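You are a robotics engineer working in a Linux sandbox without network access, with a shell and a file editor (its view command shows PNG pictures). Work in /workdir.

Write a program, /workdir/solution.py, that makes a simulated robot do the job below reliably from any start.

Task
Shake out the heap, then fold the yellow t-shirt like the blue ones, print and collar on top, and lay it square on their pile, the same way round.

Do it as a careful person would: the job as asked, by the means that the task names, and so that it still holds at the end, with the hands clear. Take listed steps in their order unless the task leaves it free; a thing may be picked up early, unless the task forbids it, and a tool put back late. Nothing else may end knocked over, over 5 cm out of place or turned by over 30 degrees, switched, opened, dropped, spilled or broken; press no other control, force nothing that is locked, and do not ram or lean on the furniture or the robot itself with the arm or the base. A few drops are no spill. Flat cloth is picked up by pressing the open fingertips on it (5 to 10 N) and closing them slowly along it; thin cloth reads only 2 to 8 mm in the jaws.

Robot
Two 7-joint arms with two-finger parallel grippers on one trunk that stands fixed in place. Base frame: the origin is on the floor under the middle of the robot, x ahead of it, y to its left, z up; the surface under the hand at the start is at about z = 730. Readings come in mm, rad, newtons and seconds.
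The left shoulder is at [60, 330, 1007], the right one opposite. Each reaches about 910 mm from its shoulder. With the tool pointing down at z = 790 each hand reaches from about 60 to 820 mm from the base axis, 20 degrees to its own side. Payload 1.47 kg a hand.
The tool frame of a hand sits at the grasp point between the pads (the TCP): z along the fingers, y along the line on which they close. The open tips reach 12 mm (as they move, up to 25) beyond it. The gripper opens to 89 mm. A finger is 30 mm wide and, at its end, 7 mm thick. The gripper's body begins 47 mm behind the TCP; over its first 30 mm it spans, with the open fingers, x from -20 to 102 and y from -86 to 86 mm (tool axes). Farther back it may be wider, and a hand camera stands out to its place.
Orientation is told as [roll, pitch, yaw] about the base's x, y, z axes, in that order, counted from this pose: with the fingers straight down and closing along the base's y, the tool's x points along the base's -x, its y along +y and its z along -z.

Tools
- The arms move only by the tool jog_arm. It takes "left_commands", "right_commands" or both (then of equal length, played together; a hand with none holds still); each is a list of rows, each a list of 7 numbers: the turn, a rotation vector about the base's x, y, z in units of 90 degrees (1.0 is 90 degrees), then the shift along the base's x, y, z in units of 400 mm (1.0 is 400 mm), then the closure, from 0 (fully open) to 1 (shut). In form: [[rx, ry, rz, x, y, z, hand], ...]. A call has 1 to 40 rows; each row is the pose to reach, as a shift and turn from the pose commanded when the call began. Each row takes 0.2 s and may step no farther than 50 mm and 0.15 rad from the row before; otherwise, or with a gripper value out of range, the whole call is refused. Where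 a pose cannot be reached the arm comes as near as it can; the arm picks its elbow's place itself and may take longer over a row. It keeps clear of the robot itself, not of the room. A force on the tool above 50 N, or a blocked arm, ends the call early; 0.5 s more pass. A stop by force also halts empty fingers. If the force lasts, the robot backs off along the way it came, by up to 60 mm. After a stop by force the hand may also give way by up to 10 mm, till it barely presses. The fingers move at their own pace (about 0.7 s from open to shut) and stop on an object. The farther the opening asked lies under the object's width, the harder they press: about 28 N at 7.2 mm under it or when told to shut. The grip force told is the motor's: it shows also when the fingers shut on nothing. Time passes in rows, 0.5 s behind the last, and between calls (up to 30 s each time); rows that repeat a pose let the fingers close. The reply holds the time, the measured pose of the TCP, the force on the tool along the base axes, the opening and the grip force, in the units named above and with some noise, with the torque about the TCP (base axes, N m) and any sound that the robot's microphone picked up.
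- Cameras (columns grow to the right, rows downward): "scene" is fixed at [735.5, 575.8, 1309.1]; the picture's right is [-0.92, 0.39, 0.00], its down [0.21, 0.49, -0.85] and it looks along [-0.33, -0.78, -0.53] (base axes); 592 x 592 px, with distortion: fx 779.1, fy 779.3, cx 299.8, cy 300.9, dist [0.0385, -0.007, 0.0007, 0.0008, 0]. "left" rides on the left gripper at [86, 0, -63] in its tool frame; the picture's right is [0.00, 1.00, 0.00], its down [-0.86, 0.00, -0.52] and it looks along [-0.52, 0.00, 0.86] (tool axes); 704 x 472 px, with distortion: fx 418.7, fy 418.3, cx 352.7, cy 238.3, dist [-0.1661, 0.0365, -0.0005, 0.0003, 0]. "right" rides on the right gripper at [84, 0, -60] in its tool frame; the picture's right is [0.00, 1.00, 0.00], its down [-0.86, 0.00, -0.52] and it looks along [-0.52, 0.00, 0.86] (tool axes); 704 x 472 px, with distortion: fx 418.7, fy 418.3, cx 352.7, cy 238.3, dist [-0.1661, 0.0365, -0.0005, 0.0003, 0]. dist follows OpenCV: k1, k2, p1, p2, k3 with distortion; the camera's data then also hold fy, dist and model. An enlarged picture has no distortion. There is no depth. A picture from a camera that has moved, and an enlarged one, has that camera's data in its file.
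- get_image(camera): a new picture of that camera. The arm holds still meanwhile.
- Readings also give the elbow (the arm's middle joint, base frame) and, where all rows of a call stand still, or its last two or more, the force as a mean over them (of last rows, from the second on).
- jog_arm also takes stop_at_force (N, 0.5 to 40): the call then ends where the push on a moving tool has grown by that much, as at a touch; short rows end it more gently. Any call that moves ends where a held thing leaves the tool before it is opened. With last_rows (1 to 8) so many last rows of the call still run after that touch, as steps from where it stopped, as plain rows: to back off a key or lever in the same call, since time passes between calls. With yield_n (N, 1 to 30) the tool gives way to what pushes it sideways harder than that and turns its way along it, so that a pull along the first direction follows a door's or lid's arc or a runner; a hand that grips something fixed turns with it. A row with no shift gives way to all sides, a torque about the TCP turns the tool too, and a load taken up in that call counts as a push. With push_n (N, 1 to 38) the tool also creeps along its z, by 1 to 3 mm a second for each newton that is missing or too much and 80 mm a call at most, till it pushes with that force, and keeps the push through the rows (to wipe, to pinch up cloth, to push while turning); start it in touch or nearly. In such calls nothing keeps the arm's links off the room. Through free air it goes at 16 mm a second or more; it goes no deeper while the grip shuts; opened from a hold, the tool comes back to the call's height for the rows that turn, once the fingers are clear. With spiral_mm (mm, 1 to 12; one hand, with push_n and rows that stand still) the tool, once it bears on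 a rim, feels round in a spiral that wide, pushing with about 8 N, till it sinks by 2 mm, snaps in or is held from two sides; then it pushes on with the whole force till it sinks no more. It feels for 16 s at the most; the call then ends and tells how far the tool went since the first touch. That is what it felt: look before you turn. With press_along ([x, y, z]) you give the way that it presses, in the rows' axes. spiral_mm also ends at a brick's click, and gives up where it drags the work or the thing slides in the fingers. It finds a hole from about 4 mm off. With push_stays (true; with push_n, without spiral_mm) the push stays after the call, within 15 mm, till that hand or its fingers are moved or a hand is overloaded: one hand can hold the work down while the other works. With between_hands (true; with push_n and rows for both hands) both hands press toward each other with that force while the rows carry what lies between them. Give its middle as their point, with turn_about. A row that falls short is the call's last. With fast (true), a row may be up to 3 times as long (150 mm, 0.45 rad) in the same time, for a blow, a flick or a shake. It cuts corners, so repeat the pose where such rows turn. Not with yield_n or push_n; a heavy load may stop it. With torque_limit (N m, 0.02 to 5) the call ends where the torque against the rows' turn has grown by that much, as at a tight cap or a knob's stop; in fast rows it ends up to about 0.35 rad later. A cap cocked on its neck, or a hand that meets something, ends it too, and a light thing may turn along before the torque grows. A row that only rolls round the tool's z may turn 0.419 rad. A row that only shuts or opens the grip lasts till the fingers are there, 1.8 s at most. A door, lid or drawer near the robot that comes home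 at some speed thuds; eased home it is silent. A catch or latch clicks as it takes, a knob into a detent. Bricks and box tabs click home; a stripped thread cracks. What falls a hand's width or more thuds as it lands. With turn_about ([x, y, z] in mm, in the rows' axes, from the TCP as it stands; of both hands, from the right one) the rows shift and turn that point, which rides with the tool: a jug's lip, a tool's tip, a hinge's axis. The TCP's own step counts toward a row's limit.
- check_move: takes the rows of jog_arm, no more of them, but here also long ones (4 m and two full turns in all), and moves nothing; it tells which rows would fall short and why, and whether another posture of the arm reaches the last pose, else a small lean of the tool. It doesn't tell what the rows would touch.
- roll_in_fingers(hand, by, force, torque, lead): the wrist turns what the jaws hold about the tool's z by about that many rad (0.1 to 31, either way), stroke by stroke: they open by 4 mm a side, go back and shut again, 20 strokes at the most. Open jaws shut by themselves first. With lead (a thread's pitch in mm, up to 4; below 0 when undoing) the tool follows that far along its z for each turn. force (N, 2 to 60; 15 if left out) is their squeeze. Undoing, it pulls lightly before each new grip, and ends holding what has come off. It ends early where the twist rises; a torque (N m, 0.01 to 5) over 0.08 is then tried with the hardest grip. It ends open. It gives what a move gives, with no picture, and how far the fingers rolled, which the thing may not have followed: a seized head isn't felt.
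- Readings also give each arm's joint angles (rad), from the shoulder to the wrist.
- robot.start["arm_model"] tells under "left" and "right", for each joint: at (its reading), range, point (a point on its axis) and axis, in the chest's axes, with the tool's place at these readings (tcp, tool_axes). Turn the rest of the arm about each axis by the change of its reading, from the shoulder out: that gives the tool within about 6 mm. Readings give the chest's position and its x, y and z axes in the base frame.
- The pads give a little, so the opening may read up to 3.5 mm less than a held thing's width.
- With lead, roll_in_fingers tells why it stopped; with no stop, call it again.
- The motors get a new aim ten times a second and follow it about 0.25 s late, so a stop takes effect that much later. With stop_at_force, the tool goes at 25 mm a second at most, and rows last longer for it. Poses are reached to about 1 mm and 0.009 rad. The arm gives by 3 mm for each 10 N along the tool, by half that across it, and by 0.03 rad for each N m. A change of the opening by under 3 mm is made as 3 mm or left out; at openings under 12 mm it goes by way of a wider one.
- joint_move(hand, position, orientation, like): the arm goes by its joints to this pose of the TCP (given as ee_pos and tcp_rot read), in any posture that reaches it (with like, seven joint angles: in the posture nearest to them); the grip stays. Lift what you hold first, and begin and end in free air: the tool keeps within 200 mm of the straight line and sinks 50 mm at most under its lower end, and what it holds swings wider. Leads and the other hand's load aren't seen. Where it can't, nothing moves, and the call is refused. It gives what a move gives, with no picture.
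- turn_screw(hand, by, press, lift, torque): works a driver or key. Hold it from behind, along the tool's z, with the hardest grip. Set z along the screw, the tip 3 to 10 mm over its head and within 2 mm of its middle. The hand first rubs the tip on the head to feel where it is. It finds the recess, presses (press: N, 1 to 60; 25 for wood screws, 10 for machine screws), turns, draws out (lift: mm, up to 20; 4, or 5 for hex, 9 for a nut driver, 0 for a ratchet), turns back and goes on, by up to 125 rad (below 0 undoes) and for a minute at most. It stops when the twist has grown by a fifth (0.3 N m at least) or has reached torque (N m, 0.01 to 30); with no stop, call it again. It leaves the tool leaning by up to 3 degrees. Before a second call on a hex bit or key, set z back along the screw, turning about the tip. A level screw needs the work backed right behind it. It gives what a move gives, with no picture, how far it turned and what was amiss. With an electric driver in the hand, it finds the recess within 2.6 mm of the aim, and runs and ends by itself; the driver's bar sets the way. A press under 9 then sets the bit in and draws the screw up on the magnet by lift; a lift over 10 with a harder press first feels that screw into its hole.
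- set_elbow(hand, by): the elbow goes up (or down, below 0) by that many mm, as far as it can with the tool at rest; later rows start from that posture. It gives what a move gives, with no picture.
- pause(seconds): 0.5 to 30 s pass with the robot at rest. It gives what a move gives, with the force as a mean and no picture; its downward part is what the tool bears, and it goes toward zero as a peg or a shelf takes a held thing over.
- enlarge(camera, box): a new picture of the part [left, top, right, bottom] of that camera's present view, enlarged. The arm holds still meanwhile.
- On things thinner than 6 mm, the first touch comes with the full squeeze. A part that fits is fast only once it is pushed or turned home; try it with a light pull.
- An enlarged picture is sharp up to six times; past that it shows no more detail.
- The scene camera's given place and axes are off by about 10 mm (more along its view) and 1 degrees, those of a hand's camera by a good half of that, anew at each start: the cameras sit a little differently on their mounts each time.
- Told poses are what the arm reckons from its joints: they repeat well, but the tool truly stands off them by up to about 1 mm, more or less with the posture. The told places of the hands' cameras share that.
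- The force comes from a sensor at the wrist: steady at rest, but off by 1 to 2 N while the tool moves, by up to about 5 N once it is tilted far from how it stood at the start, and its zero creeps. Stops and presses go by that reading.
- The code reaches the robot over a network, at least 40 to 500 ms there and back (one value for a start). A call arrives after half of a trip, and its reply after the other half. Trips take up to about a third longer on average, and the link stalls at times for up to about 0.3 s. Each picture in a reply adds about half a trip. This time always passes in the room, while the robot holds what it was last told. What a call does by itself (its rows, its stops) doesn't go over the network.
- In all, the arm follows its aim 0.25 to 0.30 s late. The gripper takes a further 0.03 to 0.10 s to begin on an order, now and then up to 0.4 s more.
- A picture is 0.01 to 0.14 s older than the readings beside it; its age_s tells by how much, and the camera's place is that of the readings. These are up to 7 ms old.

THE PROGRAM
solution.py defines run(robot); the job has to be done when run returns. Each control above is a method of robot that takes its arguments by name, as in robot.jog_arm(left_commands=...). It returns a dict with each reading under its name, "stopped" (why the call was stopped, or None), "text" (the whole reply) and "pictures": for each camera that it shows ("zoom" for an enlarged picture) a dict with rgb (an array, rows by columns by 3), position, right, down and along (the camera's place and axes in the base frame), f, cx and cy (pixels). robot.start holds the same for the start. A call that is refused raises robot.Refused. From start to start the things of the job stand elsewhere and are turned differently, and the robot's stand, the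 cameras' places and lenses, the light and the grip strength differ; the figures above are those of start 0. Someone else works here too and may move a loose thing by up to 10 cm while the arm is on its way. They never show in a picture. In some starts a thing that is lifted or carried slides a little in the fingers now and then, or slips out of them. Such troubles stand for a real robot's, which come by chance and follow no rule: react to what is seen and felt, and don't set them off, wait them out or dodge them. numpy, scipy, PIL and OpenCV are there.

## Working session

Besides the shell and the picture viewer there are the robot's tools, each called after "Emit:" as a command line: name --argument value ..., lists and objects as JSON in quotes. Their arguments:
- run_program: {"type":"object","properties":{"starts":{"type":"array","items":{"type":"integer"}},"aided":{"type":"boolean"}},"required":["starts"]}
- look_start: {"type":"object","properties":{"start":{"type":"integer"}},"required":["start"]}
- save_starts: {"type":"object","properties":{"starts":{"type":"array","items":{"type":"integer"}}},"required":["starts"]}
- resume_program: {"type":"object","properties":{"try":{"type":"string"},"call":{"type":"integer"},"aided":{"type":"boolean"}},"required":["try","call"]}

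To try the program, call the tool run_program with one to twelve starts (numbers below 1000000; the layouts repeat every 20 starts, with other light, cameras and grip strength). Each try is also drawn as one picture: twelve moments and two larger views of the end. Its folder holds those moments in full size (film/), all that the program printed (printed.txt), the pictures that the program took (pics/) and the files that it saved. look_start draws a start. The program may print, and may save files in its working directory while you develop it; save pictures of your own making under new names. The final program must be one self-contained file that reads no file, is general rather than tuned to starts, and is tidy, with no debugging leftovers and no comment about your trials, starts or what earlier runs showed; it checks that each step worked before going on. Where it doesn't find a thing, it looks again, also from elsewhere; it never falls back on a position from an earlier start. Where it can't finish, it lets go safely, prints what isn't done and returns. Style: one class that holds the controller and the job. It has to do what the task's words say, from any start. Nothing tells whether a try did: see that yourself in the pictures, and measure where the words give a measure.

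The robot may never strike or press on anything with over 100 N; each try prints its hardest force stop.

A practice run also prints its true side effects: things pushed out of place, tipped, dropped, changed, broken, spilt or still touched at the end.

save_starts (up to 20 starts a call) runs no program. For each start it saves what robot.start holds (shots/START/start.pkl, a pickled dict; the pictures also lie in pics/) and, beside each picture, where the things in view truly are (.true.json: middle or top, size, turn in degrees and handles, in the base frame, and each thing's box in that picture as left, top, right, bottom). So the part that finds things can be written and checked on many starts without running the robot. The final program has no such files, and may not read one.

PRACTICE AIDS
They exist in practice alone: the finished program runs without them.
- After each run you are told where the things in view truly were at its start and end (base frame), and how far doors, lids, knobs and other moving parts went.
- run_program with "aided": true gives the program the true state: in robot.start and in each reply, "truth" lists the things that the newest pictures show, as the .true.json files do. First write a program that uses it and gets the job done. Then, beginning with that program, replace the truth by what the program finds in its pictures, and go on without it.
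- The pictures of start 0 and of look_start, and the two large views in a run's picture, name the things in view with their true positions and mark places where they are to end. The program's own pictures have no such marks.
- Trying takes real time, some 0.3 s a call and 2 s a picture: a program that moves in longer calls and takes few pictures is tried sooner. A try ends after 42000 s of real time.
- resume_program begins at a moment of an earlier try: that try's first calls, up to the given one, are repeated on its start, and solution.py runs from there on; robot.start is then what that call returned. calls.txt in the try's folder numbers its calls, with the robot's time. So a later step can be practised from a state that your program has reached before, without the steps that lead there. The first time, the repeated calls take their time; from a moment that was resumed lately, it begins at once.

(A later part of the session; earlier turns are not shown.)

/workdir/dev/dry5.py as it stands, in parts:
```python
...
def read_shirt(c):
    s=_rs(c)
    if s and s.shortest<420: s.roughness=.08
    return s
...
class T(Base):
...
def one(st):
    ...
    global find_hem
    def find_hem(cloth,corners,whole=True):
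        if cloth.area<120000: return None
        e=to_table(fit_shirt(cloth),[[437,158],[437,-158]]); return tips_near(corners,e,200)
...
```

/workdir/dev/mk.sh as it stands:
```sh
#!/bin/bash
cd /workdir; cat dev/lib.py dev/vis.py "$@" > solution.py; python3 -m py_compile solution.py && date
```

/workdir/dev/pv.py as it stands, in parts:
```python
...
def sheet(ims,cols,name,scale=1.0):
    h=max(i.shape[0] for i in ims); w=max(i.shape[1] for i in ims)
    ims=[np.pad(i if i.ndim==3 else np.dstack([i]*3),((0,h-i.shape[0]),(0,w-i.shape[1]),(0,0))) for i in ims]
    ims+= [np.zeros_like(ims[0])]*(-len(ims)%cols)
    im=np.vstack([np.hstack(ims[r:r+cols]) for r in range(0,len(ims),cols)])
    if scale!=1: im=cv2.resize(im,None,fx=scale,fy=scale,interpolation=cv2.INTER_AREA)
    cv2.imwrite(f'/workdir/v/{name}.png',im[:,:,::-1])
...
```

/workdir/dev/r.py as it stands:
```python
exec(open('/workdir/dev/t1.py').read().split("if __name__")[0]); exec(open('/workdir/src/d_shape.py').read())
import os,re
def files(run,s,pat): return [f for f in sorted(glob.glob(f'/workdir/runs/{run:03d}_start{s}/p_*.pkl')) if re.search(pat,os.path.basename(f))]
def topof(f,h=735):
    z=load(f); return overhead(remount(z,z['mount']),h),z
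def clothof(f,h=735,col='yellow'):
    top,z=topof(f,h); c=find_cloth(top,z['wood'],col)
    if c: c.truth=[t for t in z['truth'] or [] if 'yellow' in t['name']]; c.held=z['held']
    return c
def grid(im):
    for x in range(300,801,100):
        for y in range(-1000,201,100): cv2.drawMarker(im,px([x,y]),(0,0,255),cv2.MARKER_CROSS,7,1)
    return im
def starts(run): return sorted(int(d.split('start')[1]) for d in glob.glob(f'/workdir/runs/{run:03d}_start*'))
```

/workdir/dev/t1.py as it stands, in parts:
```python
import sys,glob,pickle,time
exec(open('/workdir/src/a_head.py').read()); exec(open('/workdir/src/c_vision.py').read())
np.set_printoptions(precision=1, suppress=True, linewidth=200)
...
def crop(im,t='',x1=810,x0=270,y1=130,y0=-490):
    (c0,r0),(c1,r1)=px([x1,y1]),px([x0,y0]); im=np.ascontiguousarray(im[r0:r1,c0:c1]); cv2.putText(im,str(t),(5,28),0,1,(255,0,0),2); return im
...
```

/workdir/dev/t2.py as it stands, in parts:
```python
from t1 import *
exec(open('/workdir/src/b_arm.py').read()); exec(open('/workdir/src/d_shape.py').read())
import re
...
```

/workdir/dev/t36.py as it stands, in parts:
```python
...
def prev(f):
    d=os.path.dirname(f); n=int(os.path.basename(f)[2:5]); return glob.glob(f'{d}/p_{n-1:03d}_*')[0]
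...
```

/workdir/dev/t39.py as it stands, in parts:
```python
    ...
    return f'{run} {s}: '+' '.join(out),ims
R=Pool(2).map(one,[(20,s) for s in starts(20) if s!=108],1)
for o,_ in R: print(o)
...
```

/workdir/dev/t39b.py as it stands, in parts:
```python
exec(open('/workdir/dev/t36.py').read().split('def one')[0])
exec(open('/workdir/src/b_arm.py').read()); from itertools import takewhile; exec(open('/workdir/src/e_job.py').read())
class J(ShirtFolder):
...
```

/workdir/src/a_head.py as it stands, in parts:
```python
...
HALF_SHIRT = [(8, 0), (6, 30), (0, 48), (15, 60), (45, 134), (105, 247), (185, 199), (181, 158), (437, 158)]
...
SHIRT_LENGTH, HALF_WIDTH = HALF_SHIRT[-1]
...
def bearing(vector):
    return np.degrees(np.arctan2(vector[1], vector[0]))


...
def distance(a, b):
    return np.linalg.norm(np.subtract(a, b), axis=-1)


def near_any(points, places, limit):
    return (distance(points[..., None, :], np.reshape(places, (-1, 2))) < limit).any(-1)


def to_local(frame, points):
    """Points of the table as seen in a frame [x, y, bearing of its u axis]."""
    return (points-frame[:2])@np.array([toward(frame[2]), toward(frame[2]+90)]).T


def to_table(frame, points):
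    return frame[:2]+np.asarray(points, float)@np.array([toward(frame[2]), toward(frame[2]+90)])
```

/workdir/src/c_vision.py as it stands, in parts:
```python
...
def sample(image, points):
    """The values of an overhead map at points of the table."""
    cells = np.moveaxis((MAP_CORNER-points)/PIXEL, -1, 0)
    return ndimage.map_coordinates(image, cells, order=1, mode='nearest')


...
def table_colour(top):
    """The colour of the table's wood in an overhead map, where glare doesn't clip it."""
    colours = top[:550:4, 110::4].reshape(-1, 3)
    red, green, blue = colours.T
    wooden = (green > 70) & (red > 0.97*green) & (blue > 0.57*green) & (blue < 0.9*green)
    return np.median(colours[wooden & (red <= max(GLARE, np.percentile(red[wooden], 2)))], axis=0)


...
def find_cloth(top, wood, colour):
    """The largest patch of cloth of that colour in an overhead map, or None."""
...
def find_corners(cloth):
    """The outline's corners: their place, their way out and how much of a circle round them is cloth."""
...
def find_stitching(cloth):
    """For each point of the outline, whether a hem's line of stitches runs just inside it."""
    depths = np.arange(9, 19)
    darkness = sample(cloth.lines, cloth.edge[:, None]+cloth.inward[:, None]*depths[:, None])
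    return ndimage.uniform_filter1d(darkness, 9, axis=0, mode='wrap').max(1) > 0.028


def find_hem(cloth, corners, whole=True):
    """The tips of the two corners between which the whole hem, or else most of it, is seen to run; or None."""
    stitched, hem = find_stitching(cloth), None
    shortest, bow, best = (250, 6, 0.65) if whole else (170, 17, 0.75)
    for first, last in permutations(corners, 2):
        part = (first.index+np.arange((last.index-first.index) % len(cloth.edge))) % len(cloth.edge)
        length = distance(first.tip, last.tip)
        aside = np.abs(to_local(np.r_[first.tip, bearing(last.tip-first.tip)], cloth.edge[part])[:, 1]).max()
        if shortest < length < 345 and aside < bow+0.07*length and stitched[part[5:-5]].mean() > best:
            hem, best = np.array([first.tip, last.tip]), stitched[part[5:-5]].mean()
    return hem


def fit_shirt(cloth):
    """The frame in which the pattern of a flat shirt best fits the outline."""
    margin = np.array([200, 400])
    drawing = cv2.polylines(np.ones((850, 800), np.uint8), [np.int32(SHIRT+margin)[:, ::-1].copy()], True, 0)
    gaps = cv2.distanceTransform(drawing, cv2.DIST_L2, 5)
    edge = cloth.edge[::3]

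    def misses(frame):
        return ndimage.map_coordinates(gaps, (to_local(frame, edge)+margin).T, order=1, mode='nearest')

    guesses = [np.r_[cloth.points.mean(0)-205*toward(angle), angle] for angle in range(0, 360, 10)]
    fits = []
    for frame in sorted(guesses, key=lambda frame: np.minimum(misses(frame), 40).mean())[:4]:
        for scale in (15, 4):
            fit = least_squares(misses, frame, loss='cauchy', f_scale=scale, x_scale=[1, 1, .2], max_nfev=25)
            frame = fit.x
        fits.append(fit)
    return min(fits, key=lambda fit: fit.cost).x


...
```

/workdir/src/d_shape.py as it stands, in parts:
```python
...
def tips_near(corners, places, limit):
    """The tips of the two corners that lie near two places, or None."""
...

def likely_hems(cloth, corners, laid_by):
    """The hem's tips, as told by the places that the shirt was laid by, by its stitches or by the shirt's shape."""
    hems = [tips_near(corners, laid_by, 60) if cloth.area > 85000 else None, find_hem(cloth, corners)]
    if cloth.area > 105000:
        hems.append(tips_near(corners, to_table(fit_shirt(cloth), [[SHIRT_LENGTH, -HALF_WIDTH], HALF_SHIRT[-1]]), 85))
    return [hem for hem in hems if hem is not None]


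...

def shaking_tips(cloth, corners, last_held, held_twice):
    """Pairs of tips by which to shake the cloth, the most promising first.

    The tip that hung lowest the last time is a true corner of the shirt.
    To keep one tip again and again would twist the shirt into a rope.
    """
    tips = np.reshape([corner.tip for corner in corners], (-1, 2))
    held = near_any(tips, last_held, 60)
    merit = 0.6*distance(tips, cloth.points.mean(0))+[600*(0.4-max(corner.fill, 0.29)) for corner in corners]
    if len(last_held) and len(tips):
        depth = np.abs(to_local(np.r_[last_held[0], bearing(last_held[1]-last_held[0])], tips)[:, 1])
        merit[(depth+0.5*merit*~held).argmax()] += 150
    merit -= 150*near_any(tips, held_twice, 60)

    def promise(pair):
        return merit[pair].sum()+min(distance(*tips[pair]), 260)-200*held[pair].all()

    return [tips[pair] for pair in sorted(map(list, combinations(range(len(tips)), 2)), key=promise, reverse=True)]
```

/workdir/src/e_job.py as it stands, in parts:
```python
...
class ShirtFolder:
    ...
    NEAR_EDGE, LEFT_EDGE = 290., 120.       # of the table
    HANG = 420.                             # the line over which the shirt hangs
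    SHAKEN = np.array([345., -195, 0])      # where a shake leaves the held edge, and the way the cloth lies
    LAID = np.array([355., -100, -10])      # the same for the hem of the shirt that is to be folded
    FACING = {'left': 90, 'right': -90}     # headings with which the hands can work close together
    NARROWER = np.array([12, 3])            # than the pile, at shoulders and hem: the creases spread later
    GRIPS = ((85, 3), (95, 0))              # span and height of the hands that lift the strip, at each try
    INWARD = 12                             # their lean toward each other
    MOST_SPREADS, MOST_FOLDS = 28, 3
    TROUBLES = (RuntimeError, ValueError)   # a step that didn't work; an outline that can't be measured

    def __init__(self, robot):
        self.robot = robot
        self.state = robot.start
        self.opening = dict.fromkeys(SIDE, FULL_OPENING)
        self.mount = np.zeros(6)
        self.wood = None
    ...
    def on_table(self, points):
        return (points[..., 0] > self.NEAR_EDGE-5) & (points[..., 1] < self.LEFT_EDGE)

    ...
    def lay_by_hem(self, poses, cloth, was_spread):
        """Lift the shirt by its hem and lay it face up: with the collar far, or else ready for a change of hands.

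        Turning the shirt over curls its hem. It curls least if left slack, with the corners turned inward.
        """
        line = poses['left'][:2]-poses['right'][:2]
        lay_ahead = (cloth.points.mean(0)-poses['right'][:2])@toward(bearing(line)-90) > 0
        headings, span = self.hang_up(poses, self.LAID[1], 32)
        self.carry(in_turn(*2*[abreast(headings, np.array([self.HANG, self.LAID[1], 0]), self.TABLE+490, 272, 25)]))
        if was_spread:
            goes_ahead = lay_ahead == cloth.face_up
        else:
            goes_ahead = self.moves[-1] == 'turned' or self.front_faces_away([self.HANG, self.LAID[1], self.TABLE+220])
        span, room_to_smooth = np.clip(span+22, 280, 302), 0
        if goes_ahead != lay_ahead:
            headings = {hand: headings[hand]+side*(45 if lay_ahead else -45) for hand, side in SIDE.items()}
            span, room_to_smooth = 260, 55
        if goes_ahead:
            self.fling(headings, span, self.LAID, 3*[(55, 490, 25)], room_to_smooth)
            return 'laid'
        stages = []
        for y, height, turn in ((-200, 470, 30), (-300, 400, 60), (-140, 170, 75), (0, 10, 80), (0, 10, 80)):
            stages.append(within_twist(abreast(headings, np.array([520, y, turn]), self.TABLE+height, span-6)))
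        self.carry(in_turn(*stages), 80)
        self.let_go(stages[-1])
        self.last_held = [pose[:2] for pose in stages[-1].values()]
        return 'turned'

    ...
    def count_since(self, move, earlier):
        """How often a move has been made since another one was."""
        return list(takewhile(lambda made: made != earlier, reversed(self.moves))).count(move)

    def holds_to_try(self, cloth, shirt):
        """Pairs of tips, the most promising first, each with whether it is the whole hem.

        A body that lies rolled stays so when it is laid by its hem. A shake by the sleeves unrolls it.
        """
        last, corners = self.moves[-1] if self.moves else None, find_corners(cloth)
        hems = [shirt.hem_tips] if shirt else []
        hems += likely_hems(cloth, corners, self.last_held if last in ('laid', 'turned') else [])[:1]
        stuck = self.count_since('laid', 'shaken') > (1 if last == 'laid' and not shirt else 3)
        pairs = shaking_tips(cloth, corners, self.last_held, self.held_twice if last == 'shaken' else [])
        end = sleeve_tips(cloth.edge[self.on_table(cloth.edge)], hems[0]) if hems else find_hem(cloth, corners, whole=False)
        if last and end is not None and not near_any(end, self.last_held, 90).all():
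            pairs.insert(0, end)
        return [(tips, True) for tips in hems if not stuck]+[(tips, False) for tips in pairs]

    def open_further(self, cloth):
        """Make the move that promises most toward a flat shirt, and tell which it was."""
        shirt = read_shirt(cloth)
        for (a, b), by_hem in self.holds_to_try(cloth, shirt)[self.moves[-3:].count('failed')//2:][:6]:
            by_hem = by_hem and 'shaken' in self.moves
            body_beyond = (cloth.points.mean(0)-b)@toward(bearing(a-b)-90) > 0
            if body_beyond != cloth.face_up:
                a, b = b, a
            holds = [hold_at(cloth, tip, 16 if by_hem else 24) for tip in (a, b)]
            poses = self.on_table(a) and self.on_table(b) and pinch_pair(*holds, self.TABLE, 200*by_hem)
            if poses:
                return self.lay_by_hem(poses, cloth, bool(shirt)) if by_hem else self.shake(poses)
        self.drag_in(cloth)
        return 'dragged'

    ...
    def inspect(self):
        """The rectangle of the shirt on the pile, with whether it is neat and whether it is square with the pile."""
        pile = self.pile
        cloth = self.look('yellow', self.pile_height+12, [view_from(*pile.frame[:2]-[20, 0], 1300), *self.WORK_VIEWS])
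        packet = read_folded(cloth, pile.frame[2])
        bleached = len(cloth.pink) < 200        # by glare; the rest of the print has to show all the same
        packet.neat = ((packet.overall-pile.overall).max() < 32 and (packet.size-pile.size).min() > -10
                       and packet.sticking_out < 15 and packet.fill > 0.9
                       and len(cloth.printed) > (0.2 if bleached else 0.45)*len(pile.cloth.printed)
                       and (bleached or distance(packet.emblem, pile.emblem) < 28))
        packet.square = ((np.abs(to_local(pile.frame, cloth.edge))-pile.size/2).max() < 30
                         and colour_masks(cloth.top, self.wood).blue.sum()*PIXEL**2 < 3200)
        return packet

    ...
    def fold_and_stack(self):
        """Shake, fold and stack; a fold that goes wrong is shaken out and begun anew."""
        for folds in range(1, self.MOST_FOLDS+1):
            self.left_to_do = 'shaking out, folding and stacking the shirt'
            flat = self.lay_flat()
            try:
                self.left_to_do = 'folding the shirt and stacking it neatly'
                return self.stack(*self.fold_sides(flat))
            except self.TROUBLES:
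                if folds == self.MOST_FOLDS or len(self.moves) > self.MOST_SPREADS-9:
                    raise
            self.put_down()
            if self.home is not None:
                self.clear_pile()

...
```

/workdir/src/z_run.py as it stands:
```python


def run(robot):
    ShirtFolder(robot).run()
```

View /workdir/v/a.png

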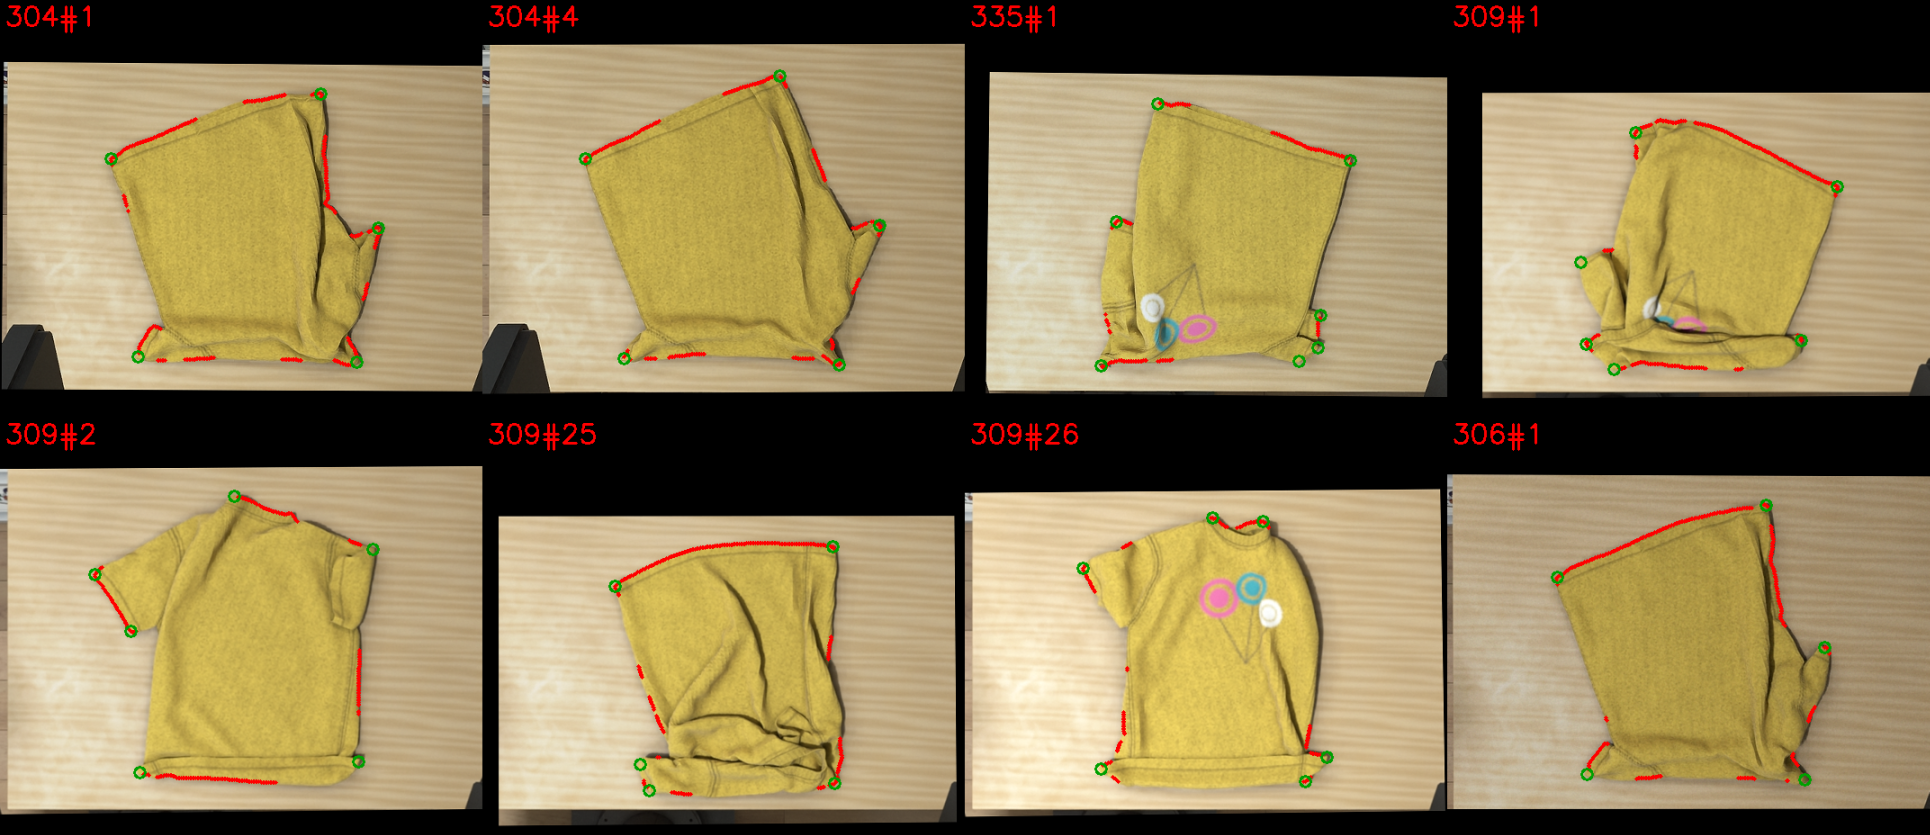

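```bash
cd /workdir/dev; cat > t45.py <<'E'
exec(open('/workdir/dev/t36.py').read().split('def one')[0])
old=find_stitching
def new(cloth):
    depths = np.arange(9, 25)
    darkness = sample(cloth.lines, cloth.edge[:, None]+cloth.inward[:, None]*depths[:, None])
    return ndimage.uniform_filter1d(darkness, 9, axis=0, mode='wrap').max(1) > 0.028
def one(a):
    global find_stitching
    run,s=a; ims=[]; n=0
    for k,f in enumerate(files(run,s,'zoom_lay_flat')):
        top,z=topof(f); c=find_cloth(top,table_colour(topof(prev(f))[0]),'yellow')
        if not c or read_shirt(c): continue
        cs=find_corners(c); R=[]; n+=1
        for find_stitching in (old,new):
            h=find_hem(c,cs); R.append((1,h) if h is not None else (0,find_hem(c,cs,False)))
        if R[0][0]==R[1][0] and np.array_equal(R[0][1],R[1][1]): continue
        if k==0 and not R[1][0]: continue
        im=top.copy()
        for (w,h),col,t in zip(R,((0,0,0),(255,0,0)),(7,3)):
            if h is not None: cv2.line(im,px(h[0]),px(h[1]),col if w or t==7 else (0,0,255),t)
        ims.append(crop(im,f'{run}/{s}#{k} {R[0][0]}>{R[1][0]}',830,250,150,-520))
    return n,ims
R=Pool(2).map(one,[(r,s) for r in (14,15,16,19,20,25) for s in starts(r)],1)
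ims=sum((i for n,i in R),[]); print(sum(n for n,i in R),len(ims)); sheet(ims[:48],8,'a',0.45)
E
time python3 t45.py
```

```text
378 38
real	1m12.113s
user	2m14.740s
sys	0m4.223s
```

View /workdir/v/a.png

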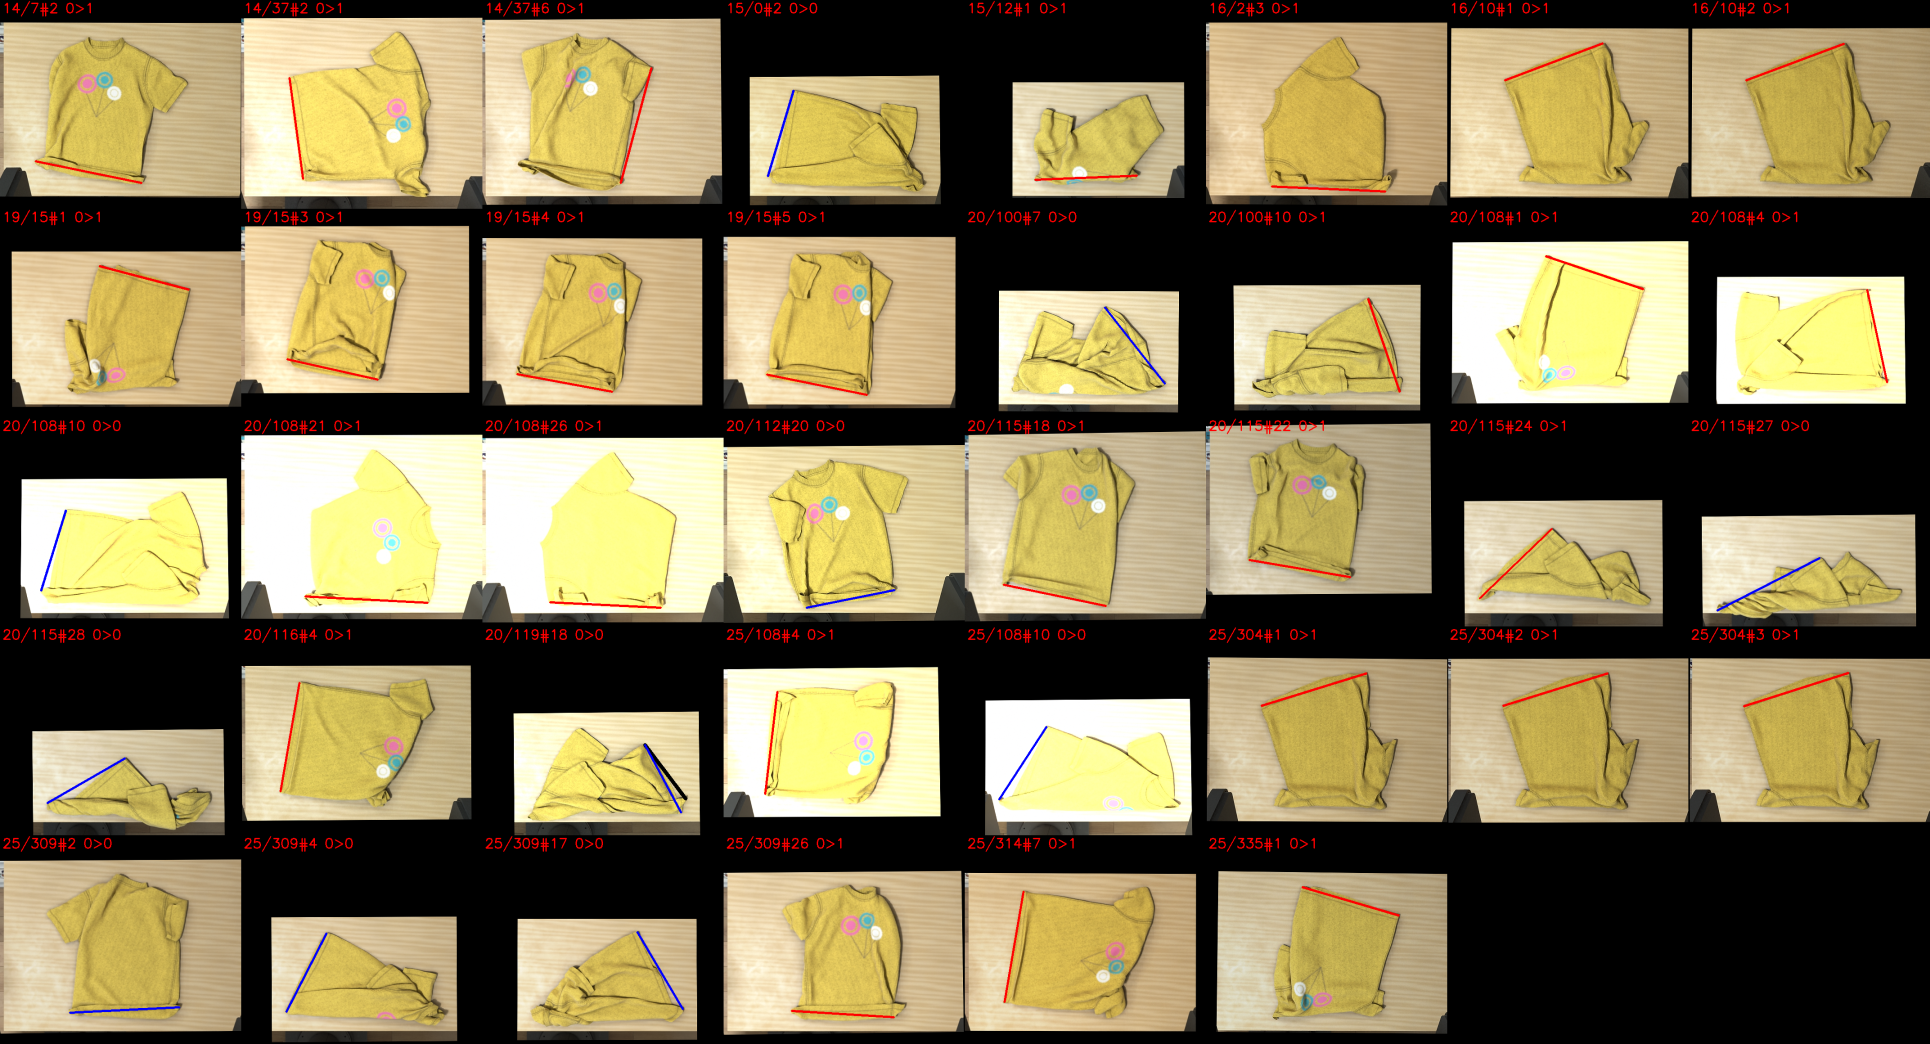

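```bash
cd /workdir/src; python3 - <<'E'
s=open('c_vision.py').read()
s=s.replace("depths = np.arange(9, 19)","depths = np.arange(9, 25)")
i=s.index('def find_hem'); j=s.index('def fit_shirt')
s=s[:i]+'''def find_hem(cloth, corners, shaken_by, whole=True):
    """The tips of the two corners between which the whole hem, or else most of it, is seen to run; or None.

    The edge that the cloth was just shaken by doesn't count: its curl looks like stitches.
    """
    stitched, hem = find_stitching(cloth), None
    shortest, bow, best = (250, 6, 0.65) if whole else (170, 17, 0.75)
    for first, last in permutations(corners, 2):
        tips = np.array([first.tip, last.tip])
        part = (first.index+np.arange((last.index-first.index) % len(cloth.edge))) % len(cloth.edge)
        aside = np.abs(to_local(np.r_[first.tip, bearing(last.tip-first.tip)], cloth.edge[part])[:, 1]).max()
        if (shortest < distance(*tips) < 345 and aside < bow+0.07*distance(*tips)
                and stitched[part[5:-5]].mean() > best and not near_any(tips, shaken_by, 90).all()):
            hem, best = tips, stitched[part[5:-5]].mean()
    return hem


'''+s[j:]
open('c_vision.py','w').write(s)

s=open('d_shape.py').read()
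i=s.index('def likely_hems'); j=s.index('def shaking_tips')
s=s[:i]+'''def guess_hem(cloth, corners, laid_by, shaken_by):
    """The hem's tips, known by the places that the shirt was laid by, by its stitches or by its shape; or None."""
    hem = tips_near(corners, laid_by, 60) if cloth.area > 85000 else None
    if hem is None:
        hem = find_hem(cloth, corners, shaken_by)
    if hem is None and cloth.area > 105000:
        hem = tips_near(corners, to_table(fit_shirt(cloth), [[SHIRT_LENGTH, -HALF_WIDTH], HALF_SHIRT[-1]]), 100)
    return hem


def sleeve_tips(outline, hem, shaken_by):
    """The points of an outline that stand out most to either side, at the end away from the hem.

    None if a sleeve is hidden, or if the cloth was just shaken by them.
    """
    across, depth = to_local(np.r_[hem.mean(0), bearing(hem[1]-hem[0])], outline).T
    tips = outline[[(side*across+0.6*np.abs(depth)).argmax() for side in (-1, 1)]]
    return tips if distance(*tips) > 265 and not near_any(tips, shaken_by, 90).all() else None


'''+s[j:]
open('d_shape.py','w').write(s)

s=open('e_job.py').read()
i=s.index("        last, corners = self.moves[-1]"); j=s.index('    def open_further')
s=s[:i]+'''        last, corners = self.moves[-1] if self.moves else None, find_corners(cloth)
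        laid_by = self.last_held if last in ('laid', 'turned') else []
        shaken_by, held_twice = (self.last_held, self.held_twice) if last == 'shaken' else ([], [])
        hems = [hem for hem in (shirt and shirt.hem_tips, guess_hem(cloth, corners, laid_by, shaken_by)) if hem is not None]
        if hems:
            end = sleeve_tips(cloth.edge[self.on_table(cloth.edge)], hems[0], shaken_by)
        else:
            end = find_hem(cloth, corners, shaken_by, whole=False) if last else None
        pairs = ([] if end is None else [end])+shaking_tips(cloth, corners, self.last_held, held_twice)
        stuck = self.count_since('laid', 'shaken') > (1 if last == 'laid' and not shirt else 3)
        return [(tips, True) for tips in hems if not stuck]+[(tips, False) for tips in pairs]

'''+s[j:]
s=s.replace('''        shirt = read_shirt(cloth)
        for (a, b), by_hem in self.holds_to_try(cloth, shirt)[self.moves[-3:].count('failed')//2:][:6]:
''','''        shirt = read_shirt(cloth)
        failures = len(list(takewhile('failed'.__eq__, reversed(self.moves))))
        for (a, b), by_hem in self.holds_to_try(cloth, shirt)[failures//2:][:6]:
''').replace("takewhile('failed'.__eq__, reversed(self.moves))","takewhile(lambda made: made == 'failed', reversed(self.moves))")
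s=s.replace("MOST_SPREADS, MOST_FOLDS = 28, 3","MOST_SPREADS, MOST_FOLDS = 38, 3")
s=s.replace("len(self.moves) > self.MOST_SPREADS-9","len(self.moves) > self.MOST_SPREADS-15")
s=s.replace("(packet.overall-pile.overall).max() < 32","(packet.overall-pile.overall).max() < 36")
open('e_job.py','w').write(s)
E
cd ../dev; sed -e 's/\[(20,s) for s in starts(20) if s!=108\]/[(r,s) for r in (25,) for s in starts(r)]/' t39.py > t39b.py; python3 t39b.py
```

```text
25 108: = = = = = = = = #8:folded>hem = #10:shaken>shaken = = = = = = = = = = = =
25 201: = = = = = =
25 303: = = = = = = = = = = = = = = = = =
25 304: = #1:folded>hem #2:folded>hem #3:shaken>hem #4:shaken>hem = = =
25 305: = = = = = = = = = = = = = =
25 306: = = = = =
25 309: = = #2:shaken>hem = #4:shaken>shaken = = = #8:folded>hem = = = = = = = = = #18:turned>shaken = = #21:shaken>shaken = = = = = = #28:folded>hem
25 310: = = = = = = =
25 313: = = = = = = = =
25 314: = = #2:folded>hem = = = = = =
25 315: #0:folded>shaken = = = = = = =
25 335: = #1:shaken>hem = = = = = = = =
15
```

View /workdir/v/a.png

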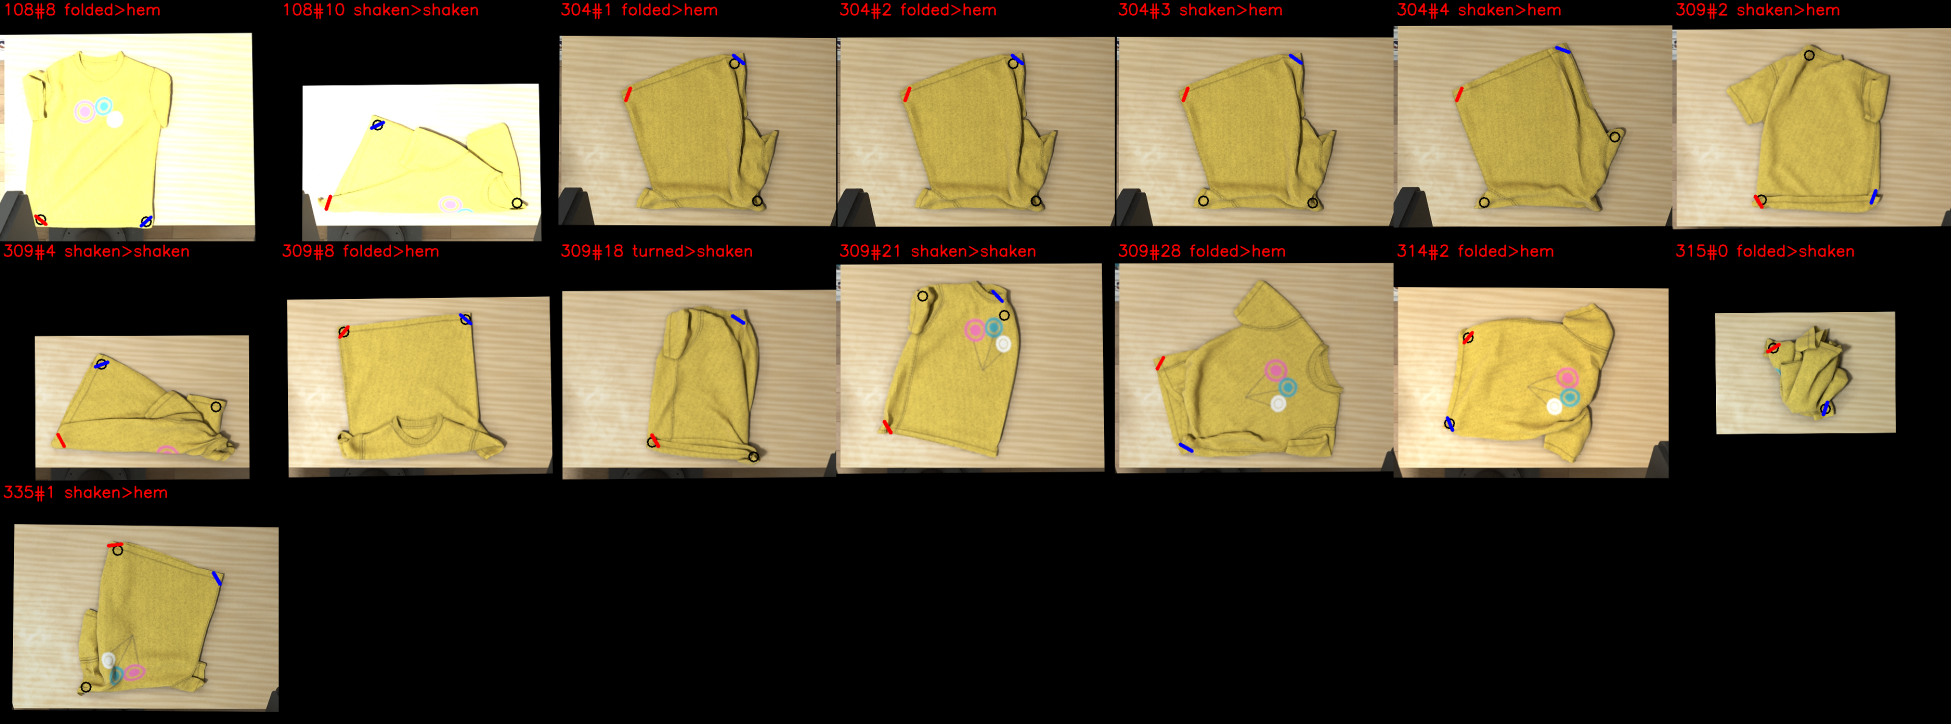

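```bash
cd /workdir/dev; sed -e 's/\[(20,s) for s in starts(20) if s!=108\]/[(r,s) for r in (19,20) for s in starts(r) if s!=108]/' t39.py > t39b.py; python3 t39b.py | cut -c1-200; cd ../runs; grep -h "jog lay_by_hem n=2" 025_start*/log.txt 020_start*/log.txt | sed -E 's/.* w([0-9.]+) F\[([^]]*)\].* w([0-9.]+) F\[([^]]*)\].*/\1 [\2] \3 [\4]/' | awk -F'[][,]' '{printf "%s ", $3}' | tr ' ' '\n' | grep -v '^$' | sort -n | tr '\n' ' '; echo; grep -B3 "slipped" 025_start309/log.txt 025_start315/log.txt | cut -c1-330
```

```text
19 3: = = = = = = = =
19 4: = = = = = =
19 5: = = = = = = =
19 6: = = = = = = =
19 9: = = = =
19 10: = = = =
19 13: = = = =
19 14: = = = =
19 15: = #1:shaken>hem = = #4:laid>shaken #5:laid>shaken #6:shaken>shaken = = = = = =
19 16: = = = = #4:shaken>drawn back #5:shaken>shaken #6:shaken>shaken #7:shaken>shaken = = = =
19 18: = = = = = =
19 19: = = = #3:shaken>folded = #5:laid>smoothed #6:shaken>smoothed = = = =
20 100: = = = = = = = = #8:shaken>shaken = #10:shaken>hem #11:shaken>shaken #12:shaken>shaken #13:shaken>shaken = = #16:shaken>shaken #17:shaken>shaken = = =
20 101: = #1:folded>hem = = = = = = =
20 102: = = = = = = = =
20 107: = = = = = = = = =
20 111: = = = = = = = = =
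20 112: = = = = = = = = = #9:shaken>shaken #10:shaken>shaken = = = = = = = = = = = = = = = =
20 115: = = = = #4:laid>shaken #5:laid>shaken #6:shaken>shaken = = #9:laid>shaken #10:laid>shaken #11:shaken>shaken = = = = #16:laid>shaken #17:laid>shaken #18:shaken>shaken = = = #22:shaken>hem #23:s
20 116: = = = = = =
20 117: = = = = = = = =
20 118: = = = = = = = #7:shaken>shaken #8:shaken>shaken #9:shaken>shaken #10:shaken>shaken = = = = = =
20 119: = = = = = = = = = = = = = #13:shaken>shaken #14:shaken>shaken #15:shaken>shaken = #17:shaken>shaken #18:shaken>shaken = = = =
46
-8.3 -7.2 -7.0 -6.9 -6.6 -6.3 -5.7 -5.5 -5.4 -4.8 -4.5 -3.7 -3.6 -3.6 -3.4 -3.2 -2.8 -2.8 -2.8 -2.7 -2.3 -1.9 -1.9 -1.8 -1.7 -1.7 -1.6 -1.6 -1.5 -1.5 -1.3 -1.3 -1.3 -1.1 -1.1 -1.0 -0.9 -0.9 -0.8 -0.8 -0.8 -0.8 -0.8 -0.8 -0.8 -0.8 -0.8 -0.7 -0.6 -0.6 -0.6 -0.6 -0.6 -0.5 -0.5 -0.5 -0.5 -0.5 -0.4 -0.4 -0.4 -0.4 -0.4 -0.4 -0.3 -0.3 -0.3 -0.2 -0.2 -0.2 -0.2 -0.2 -0.2 -0.2 -0.2 -0.2 -0.1 -0.1 -0.1 -0.1 -0.1 0.0 0.0 0.0 0.0 0.1 0.1 0.1 0.1 0.1 0.1 0.1 0.2 0.2 0.2 0.2 0.3 0.3 0.3 0.3 0.3 0.3 0.5 0.6 0.8 
025_start309/log.txt-SPREAD True [613.0, -6.0, 730.0, 49.0, 0.0, 0.0] [643.0, -299.0, 730.0, -40.0, 0.0, -0.0]
025_start309/log.txt-[302.1 real 5782] jog approach n=7 L [611.9  -6.1 797.4] w31.7 F[0.6, 0.9, 0.8] q[ 0.3  0.8  0.4  1.4 -0.3  1.   1.6] R [ 642.8 -299.   798.6] w32.0 F[0.0, -0.3, -0.2] q[-0.2  0.6  0.3  1.7 -0.2  0.8  0.9]
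025_start309/log.txt-[306.6 real 5871] jog pinch n=7 L [612.7  -6.5 763.4] w3.3 F[0.4, 0.5, 0.3] q[ 0.3  0.9  0.4  1.4 -0.4  0.9  1.6] R [ 643.5 -298.6  762.1] w0.0 F[0.1, -0.4, -0.2] q[-0.1  0.7  0.2  1.7 -0.2  0.8  0.9]
025_start309/log.txt:TROUBLE the cloth slipped from the fingers
--
025_start315/log.txt-[64.0 real 971] jog pinch n=7 L [575.1 -92.7 763.6] w5.3 F[0.0, 0.1, 0.1] q[ 0.5  0.9  0.2  1.3 -0.2  1.   1.4] R [ 429.  -216.4  762.8] w4.5 F[0.8, -0.2, 1.2] q[ 0.3  0.2  0.   2.6  0.   0.4 -1. ]
025_start315/log.txt-[66.5 real 1110] jog hang_up n=6 L [ 410.9  -99.5 1241.5] w4.8 F[-0.2, 0.1, -0.2] q[ 0.9  0.2  0.2  1.1 -0.4  1.6  2.5] R [ 410.5 -291.  1240.6] w4.5 F[0.1, -0.1, -0.1] q[ 0.4 -0.6 -0.1  2.  -0.2  1.4 -1.8]
025_start315/log.txt-[69.2 real 1208] jog shake n=11 L [ 410.1  -56.4 1241.7] w4.8 F[-0.1, 0.2, -0.8] q[ 0.8  0.   0.2  1.3 -0.4  1.5  2.4] R [ 410.1 -333.6 1241.1] w0.0 F[0.1, -0.2, 0.0] q[ 0.4 -0.7 -0.2  2.  -0.2  1.4 -1.9] stopped in row 6 (left hand): the force on the tool changed by as much as was asked; the commanded pose 
025_start315/log.txt:TROUBLE the cloth slipped from the fingers
```

```bash
cd /workdir/src; python3 - <<'E'
s=open('e_job.py').read()
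old="        span, room_to_smooth = np.clip(span+22, 280, 302), 0\n"
new='''        taut = self.state['right_force'][1]-self.state['left_force'][1] > 10
        span, room_to_smooth = 272 if taut else np.clip(span+22, 280, 302), 0
'''
assert old in s
s=s.replace(old,new)
open('e_job.py','w').write(s)
E
./mk.sh y_dbg.py z_run.py; cd ../dev; sed -i 's/def find_hem(cloth,corners,whole=True)/def find_hem(cloth,corners,by,whole=True)/' dry5.py; python3 -u dry5.py 0 1 2 3; python3 -u dry6.py 0 1 | grep -c shaken; cd ../src; ./mk.sh z_run.py; cd ..; python3 - <<'E'
import ast,re,builtins
src=open('solution.py').read(); t=ast.parse(src)
defs=[n.name for n in ast.walk(t) if isinstance(n,(ast.FunctionDef,ast.ClassDef))]
names=[n.id for n in ast.walk(t) if isinstance(n,ast.Name) and isinstance(n.ctx,ast.Store)]+[a.asname or a.name for n in ast.walk(t) if isinstance(n,(ast.Import,ast.ImportFrom)) for a in n.names]
attrs=[n.attr for n in ast.walk(t) if isinstance(n,ast.Attribute) and isinstance(n.ctx,ast.Store)]+[k.arg for n in ast.walk(t) if isinstance(n,ast.Call) and getattr(n.func,'id','')=='SimpleNamespace' for k in n.keywords]
loads={n.id for n in ast.walk(t) if isinstance(n,ast.Name) and isinstance(n.ctx,ast.Load)}|{n.attr for n in ast.walk(t) if isinstance(n,ast.Attribute) and isinstance(n.ctx,ast.Load)}
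print('unused',sorted(set(defs+names+attrs)-loads))
args={a.arg for n in ast.walk(t) if isinstance(n,ast.arguments) for a in n.args+n.kwonlyargs+[x for x in (n.vararg,n.kwarg) if x]}|{n.name for n in ast.walk(t) if isinstance(n,ast.ExceptHandler)}
print('undefined',{n.id for n in ast.walk(t) if isinstance(n,ast.Name) and isinstance(n.ctx,ast.Load)}-set(defs+names)-args-set(dir(builtins)))
for f in ast.walk(t):
    if isinstance(f,ast.FunctionDef):
        L={n.id for n in ast.walk(f) if isinstance(n,ast.Name) and isinstance(n.ctx,ast.Load)}
        u=({n.id for n in ast.walk(f) if isinstance(n,ast.Name) and isinstance(n.ctx,ast.Store)}|{a.arg for a in f.args.args})-L-{'_','self'}
        if u: print(f.name,u)
print(len(src.split('\n')),[(i+1,len(l)) for i,l in enumerate(src.split('\n')) if len(l)>120])
print(re.findall(r'open\(|pickle|truth|log\(|print\(',src))
E
```

```text
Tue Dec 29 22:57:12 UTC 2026
0 pile [ 479.9 -780.     8.4] [215.9 175.9] [-32.6  35.1]
1 pile [ 479.9 -779.9    0.8] [216.1 175.1] [-33.2  35.3]
put_down NoneType: None
put_down NoneType: None
0 ['shaken', 'turned', 'laid', 'smoothed', 'smoothed', 'drawn back', 'folded', 'shaken', 'folded'] 355 s 147 calls
2 pile [ 479.8 -779.9  -14.4] [215.3 176.6] [-33.4  35.2]
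1 ['shaken', 'turned', 'laid', 'smoothed', 'smoothed', 'drawn back', 'folded', 'shaken', 'folded'] 354 s 147 calls
3 pile [ 479.9 -780.1  -24.7] [216.  176.3] [-32.9  35.9]
put_down NoneType: None
put_down NoneType: None
2 ['shaken', 'turned', 'laid', 'smoothed', 'smoothed', 'drawn back', 'folded', 'shaken', 'folded'] 351 s 145 calls
3 ['shaken', 'turned', 'laid', 'smoothed', 'drawn back', 'drawn back', 'folded', 'shaken', 'folded'] 345 s 144 calls
8
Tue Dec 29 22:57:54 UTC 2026
unused ['_', '__init__']
undefined set()
1184 [(509, 121), (682, 128), (715, 126), (719, 130), (836, 125), (900, 122), (921, 124), (996, 126), (1092, 122)]
['log(', 'print(', 'print(']
```

```bash
cd /workdir; awk 'length>120 {print NR": "$0}' solution.py
```

```text
509:         stations = [np.linspace(*np.percentile(to_local(frame, cloth.points)[:, axis], [12, 88]), 12) for axis in (0, 1)]
682:         paths = {hand: [opened(shifted(pose, rise=140), opening)]+2*[shifted(pose, rise=above)] for hand, pose in poses.items()}
715:         self.carry({hand: [shifted(pose, rise=8), pose, pose, opened(pose, opening/2), opened(pose, 0), shifted(pose, rise=8)]
719:         self.move({hand: [opened(pose, opening), shifted(pose, rise=40), shifted(pose, rise=80)] for hand, pose in poses.items()})
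836:         stages = [abreast(headings, moved_along(end, ahead), self.TABLE+height, span, lean) for ahead, height, lean in swing]
900:         poses = {hand: least_leaning(hand, level_poses(to_table(shirt.frame, [52, -100*side]), self.TABLE, shirt.heading))
921:         hems = [hem for hem in (shirt and shirt.hem_tips, guess_hem(cloth, corners, laid_by, shaken_by)) if hem is not None]
996:             return {hand: shifted(pose, -5*SIDE[hand]*toward(heading)-inward*outward, height) for hand, pose in poses.items()}
1092:             self.move({hand: [opened(shifted(pose, rise=80), 45), shifted(pose, rise=45)] for hand, pose in pats.items()})
```

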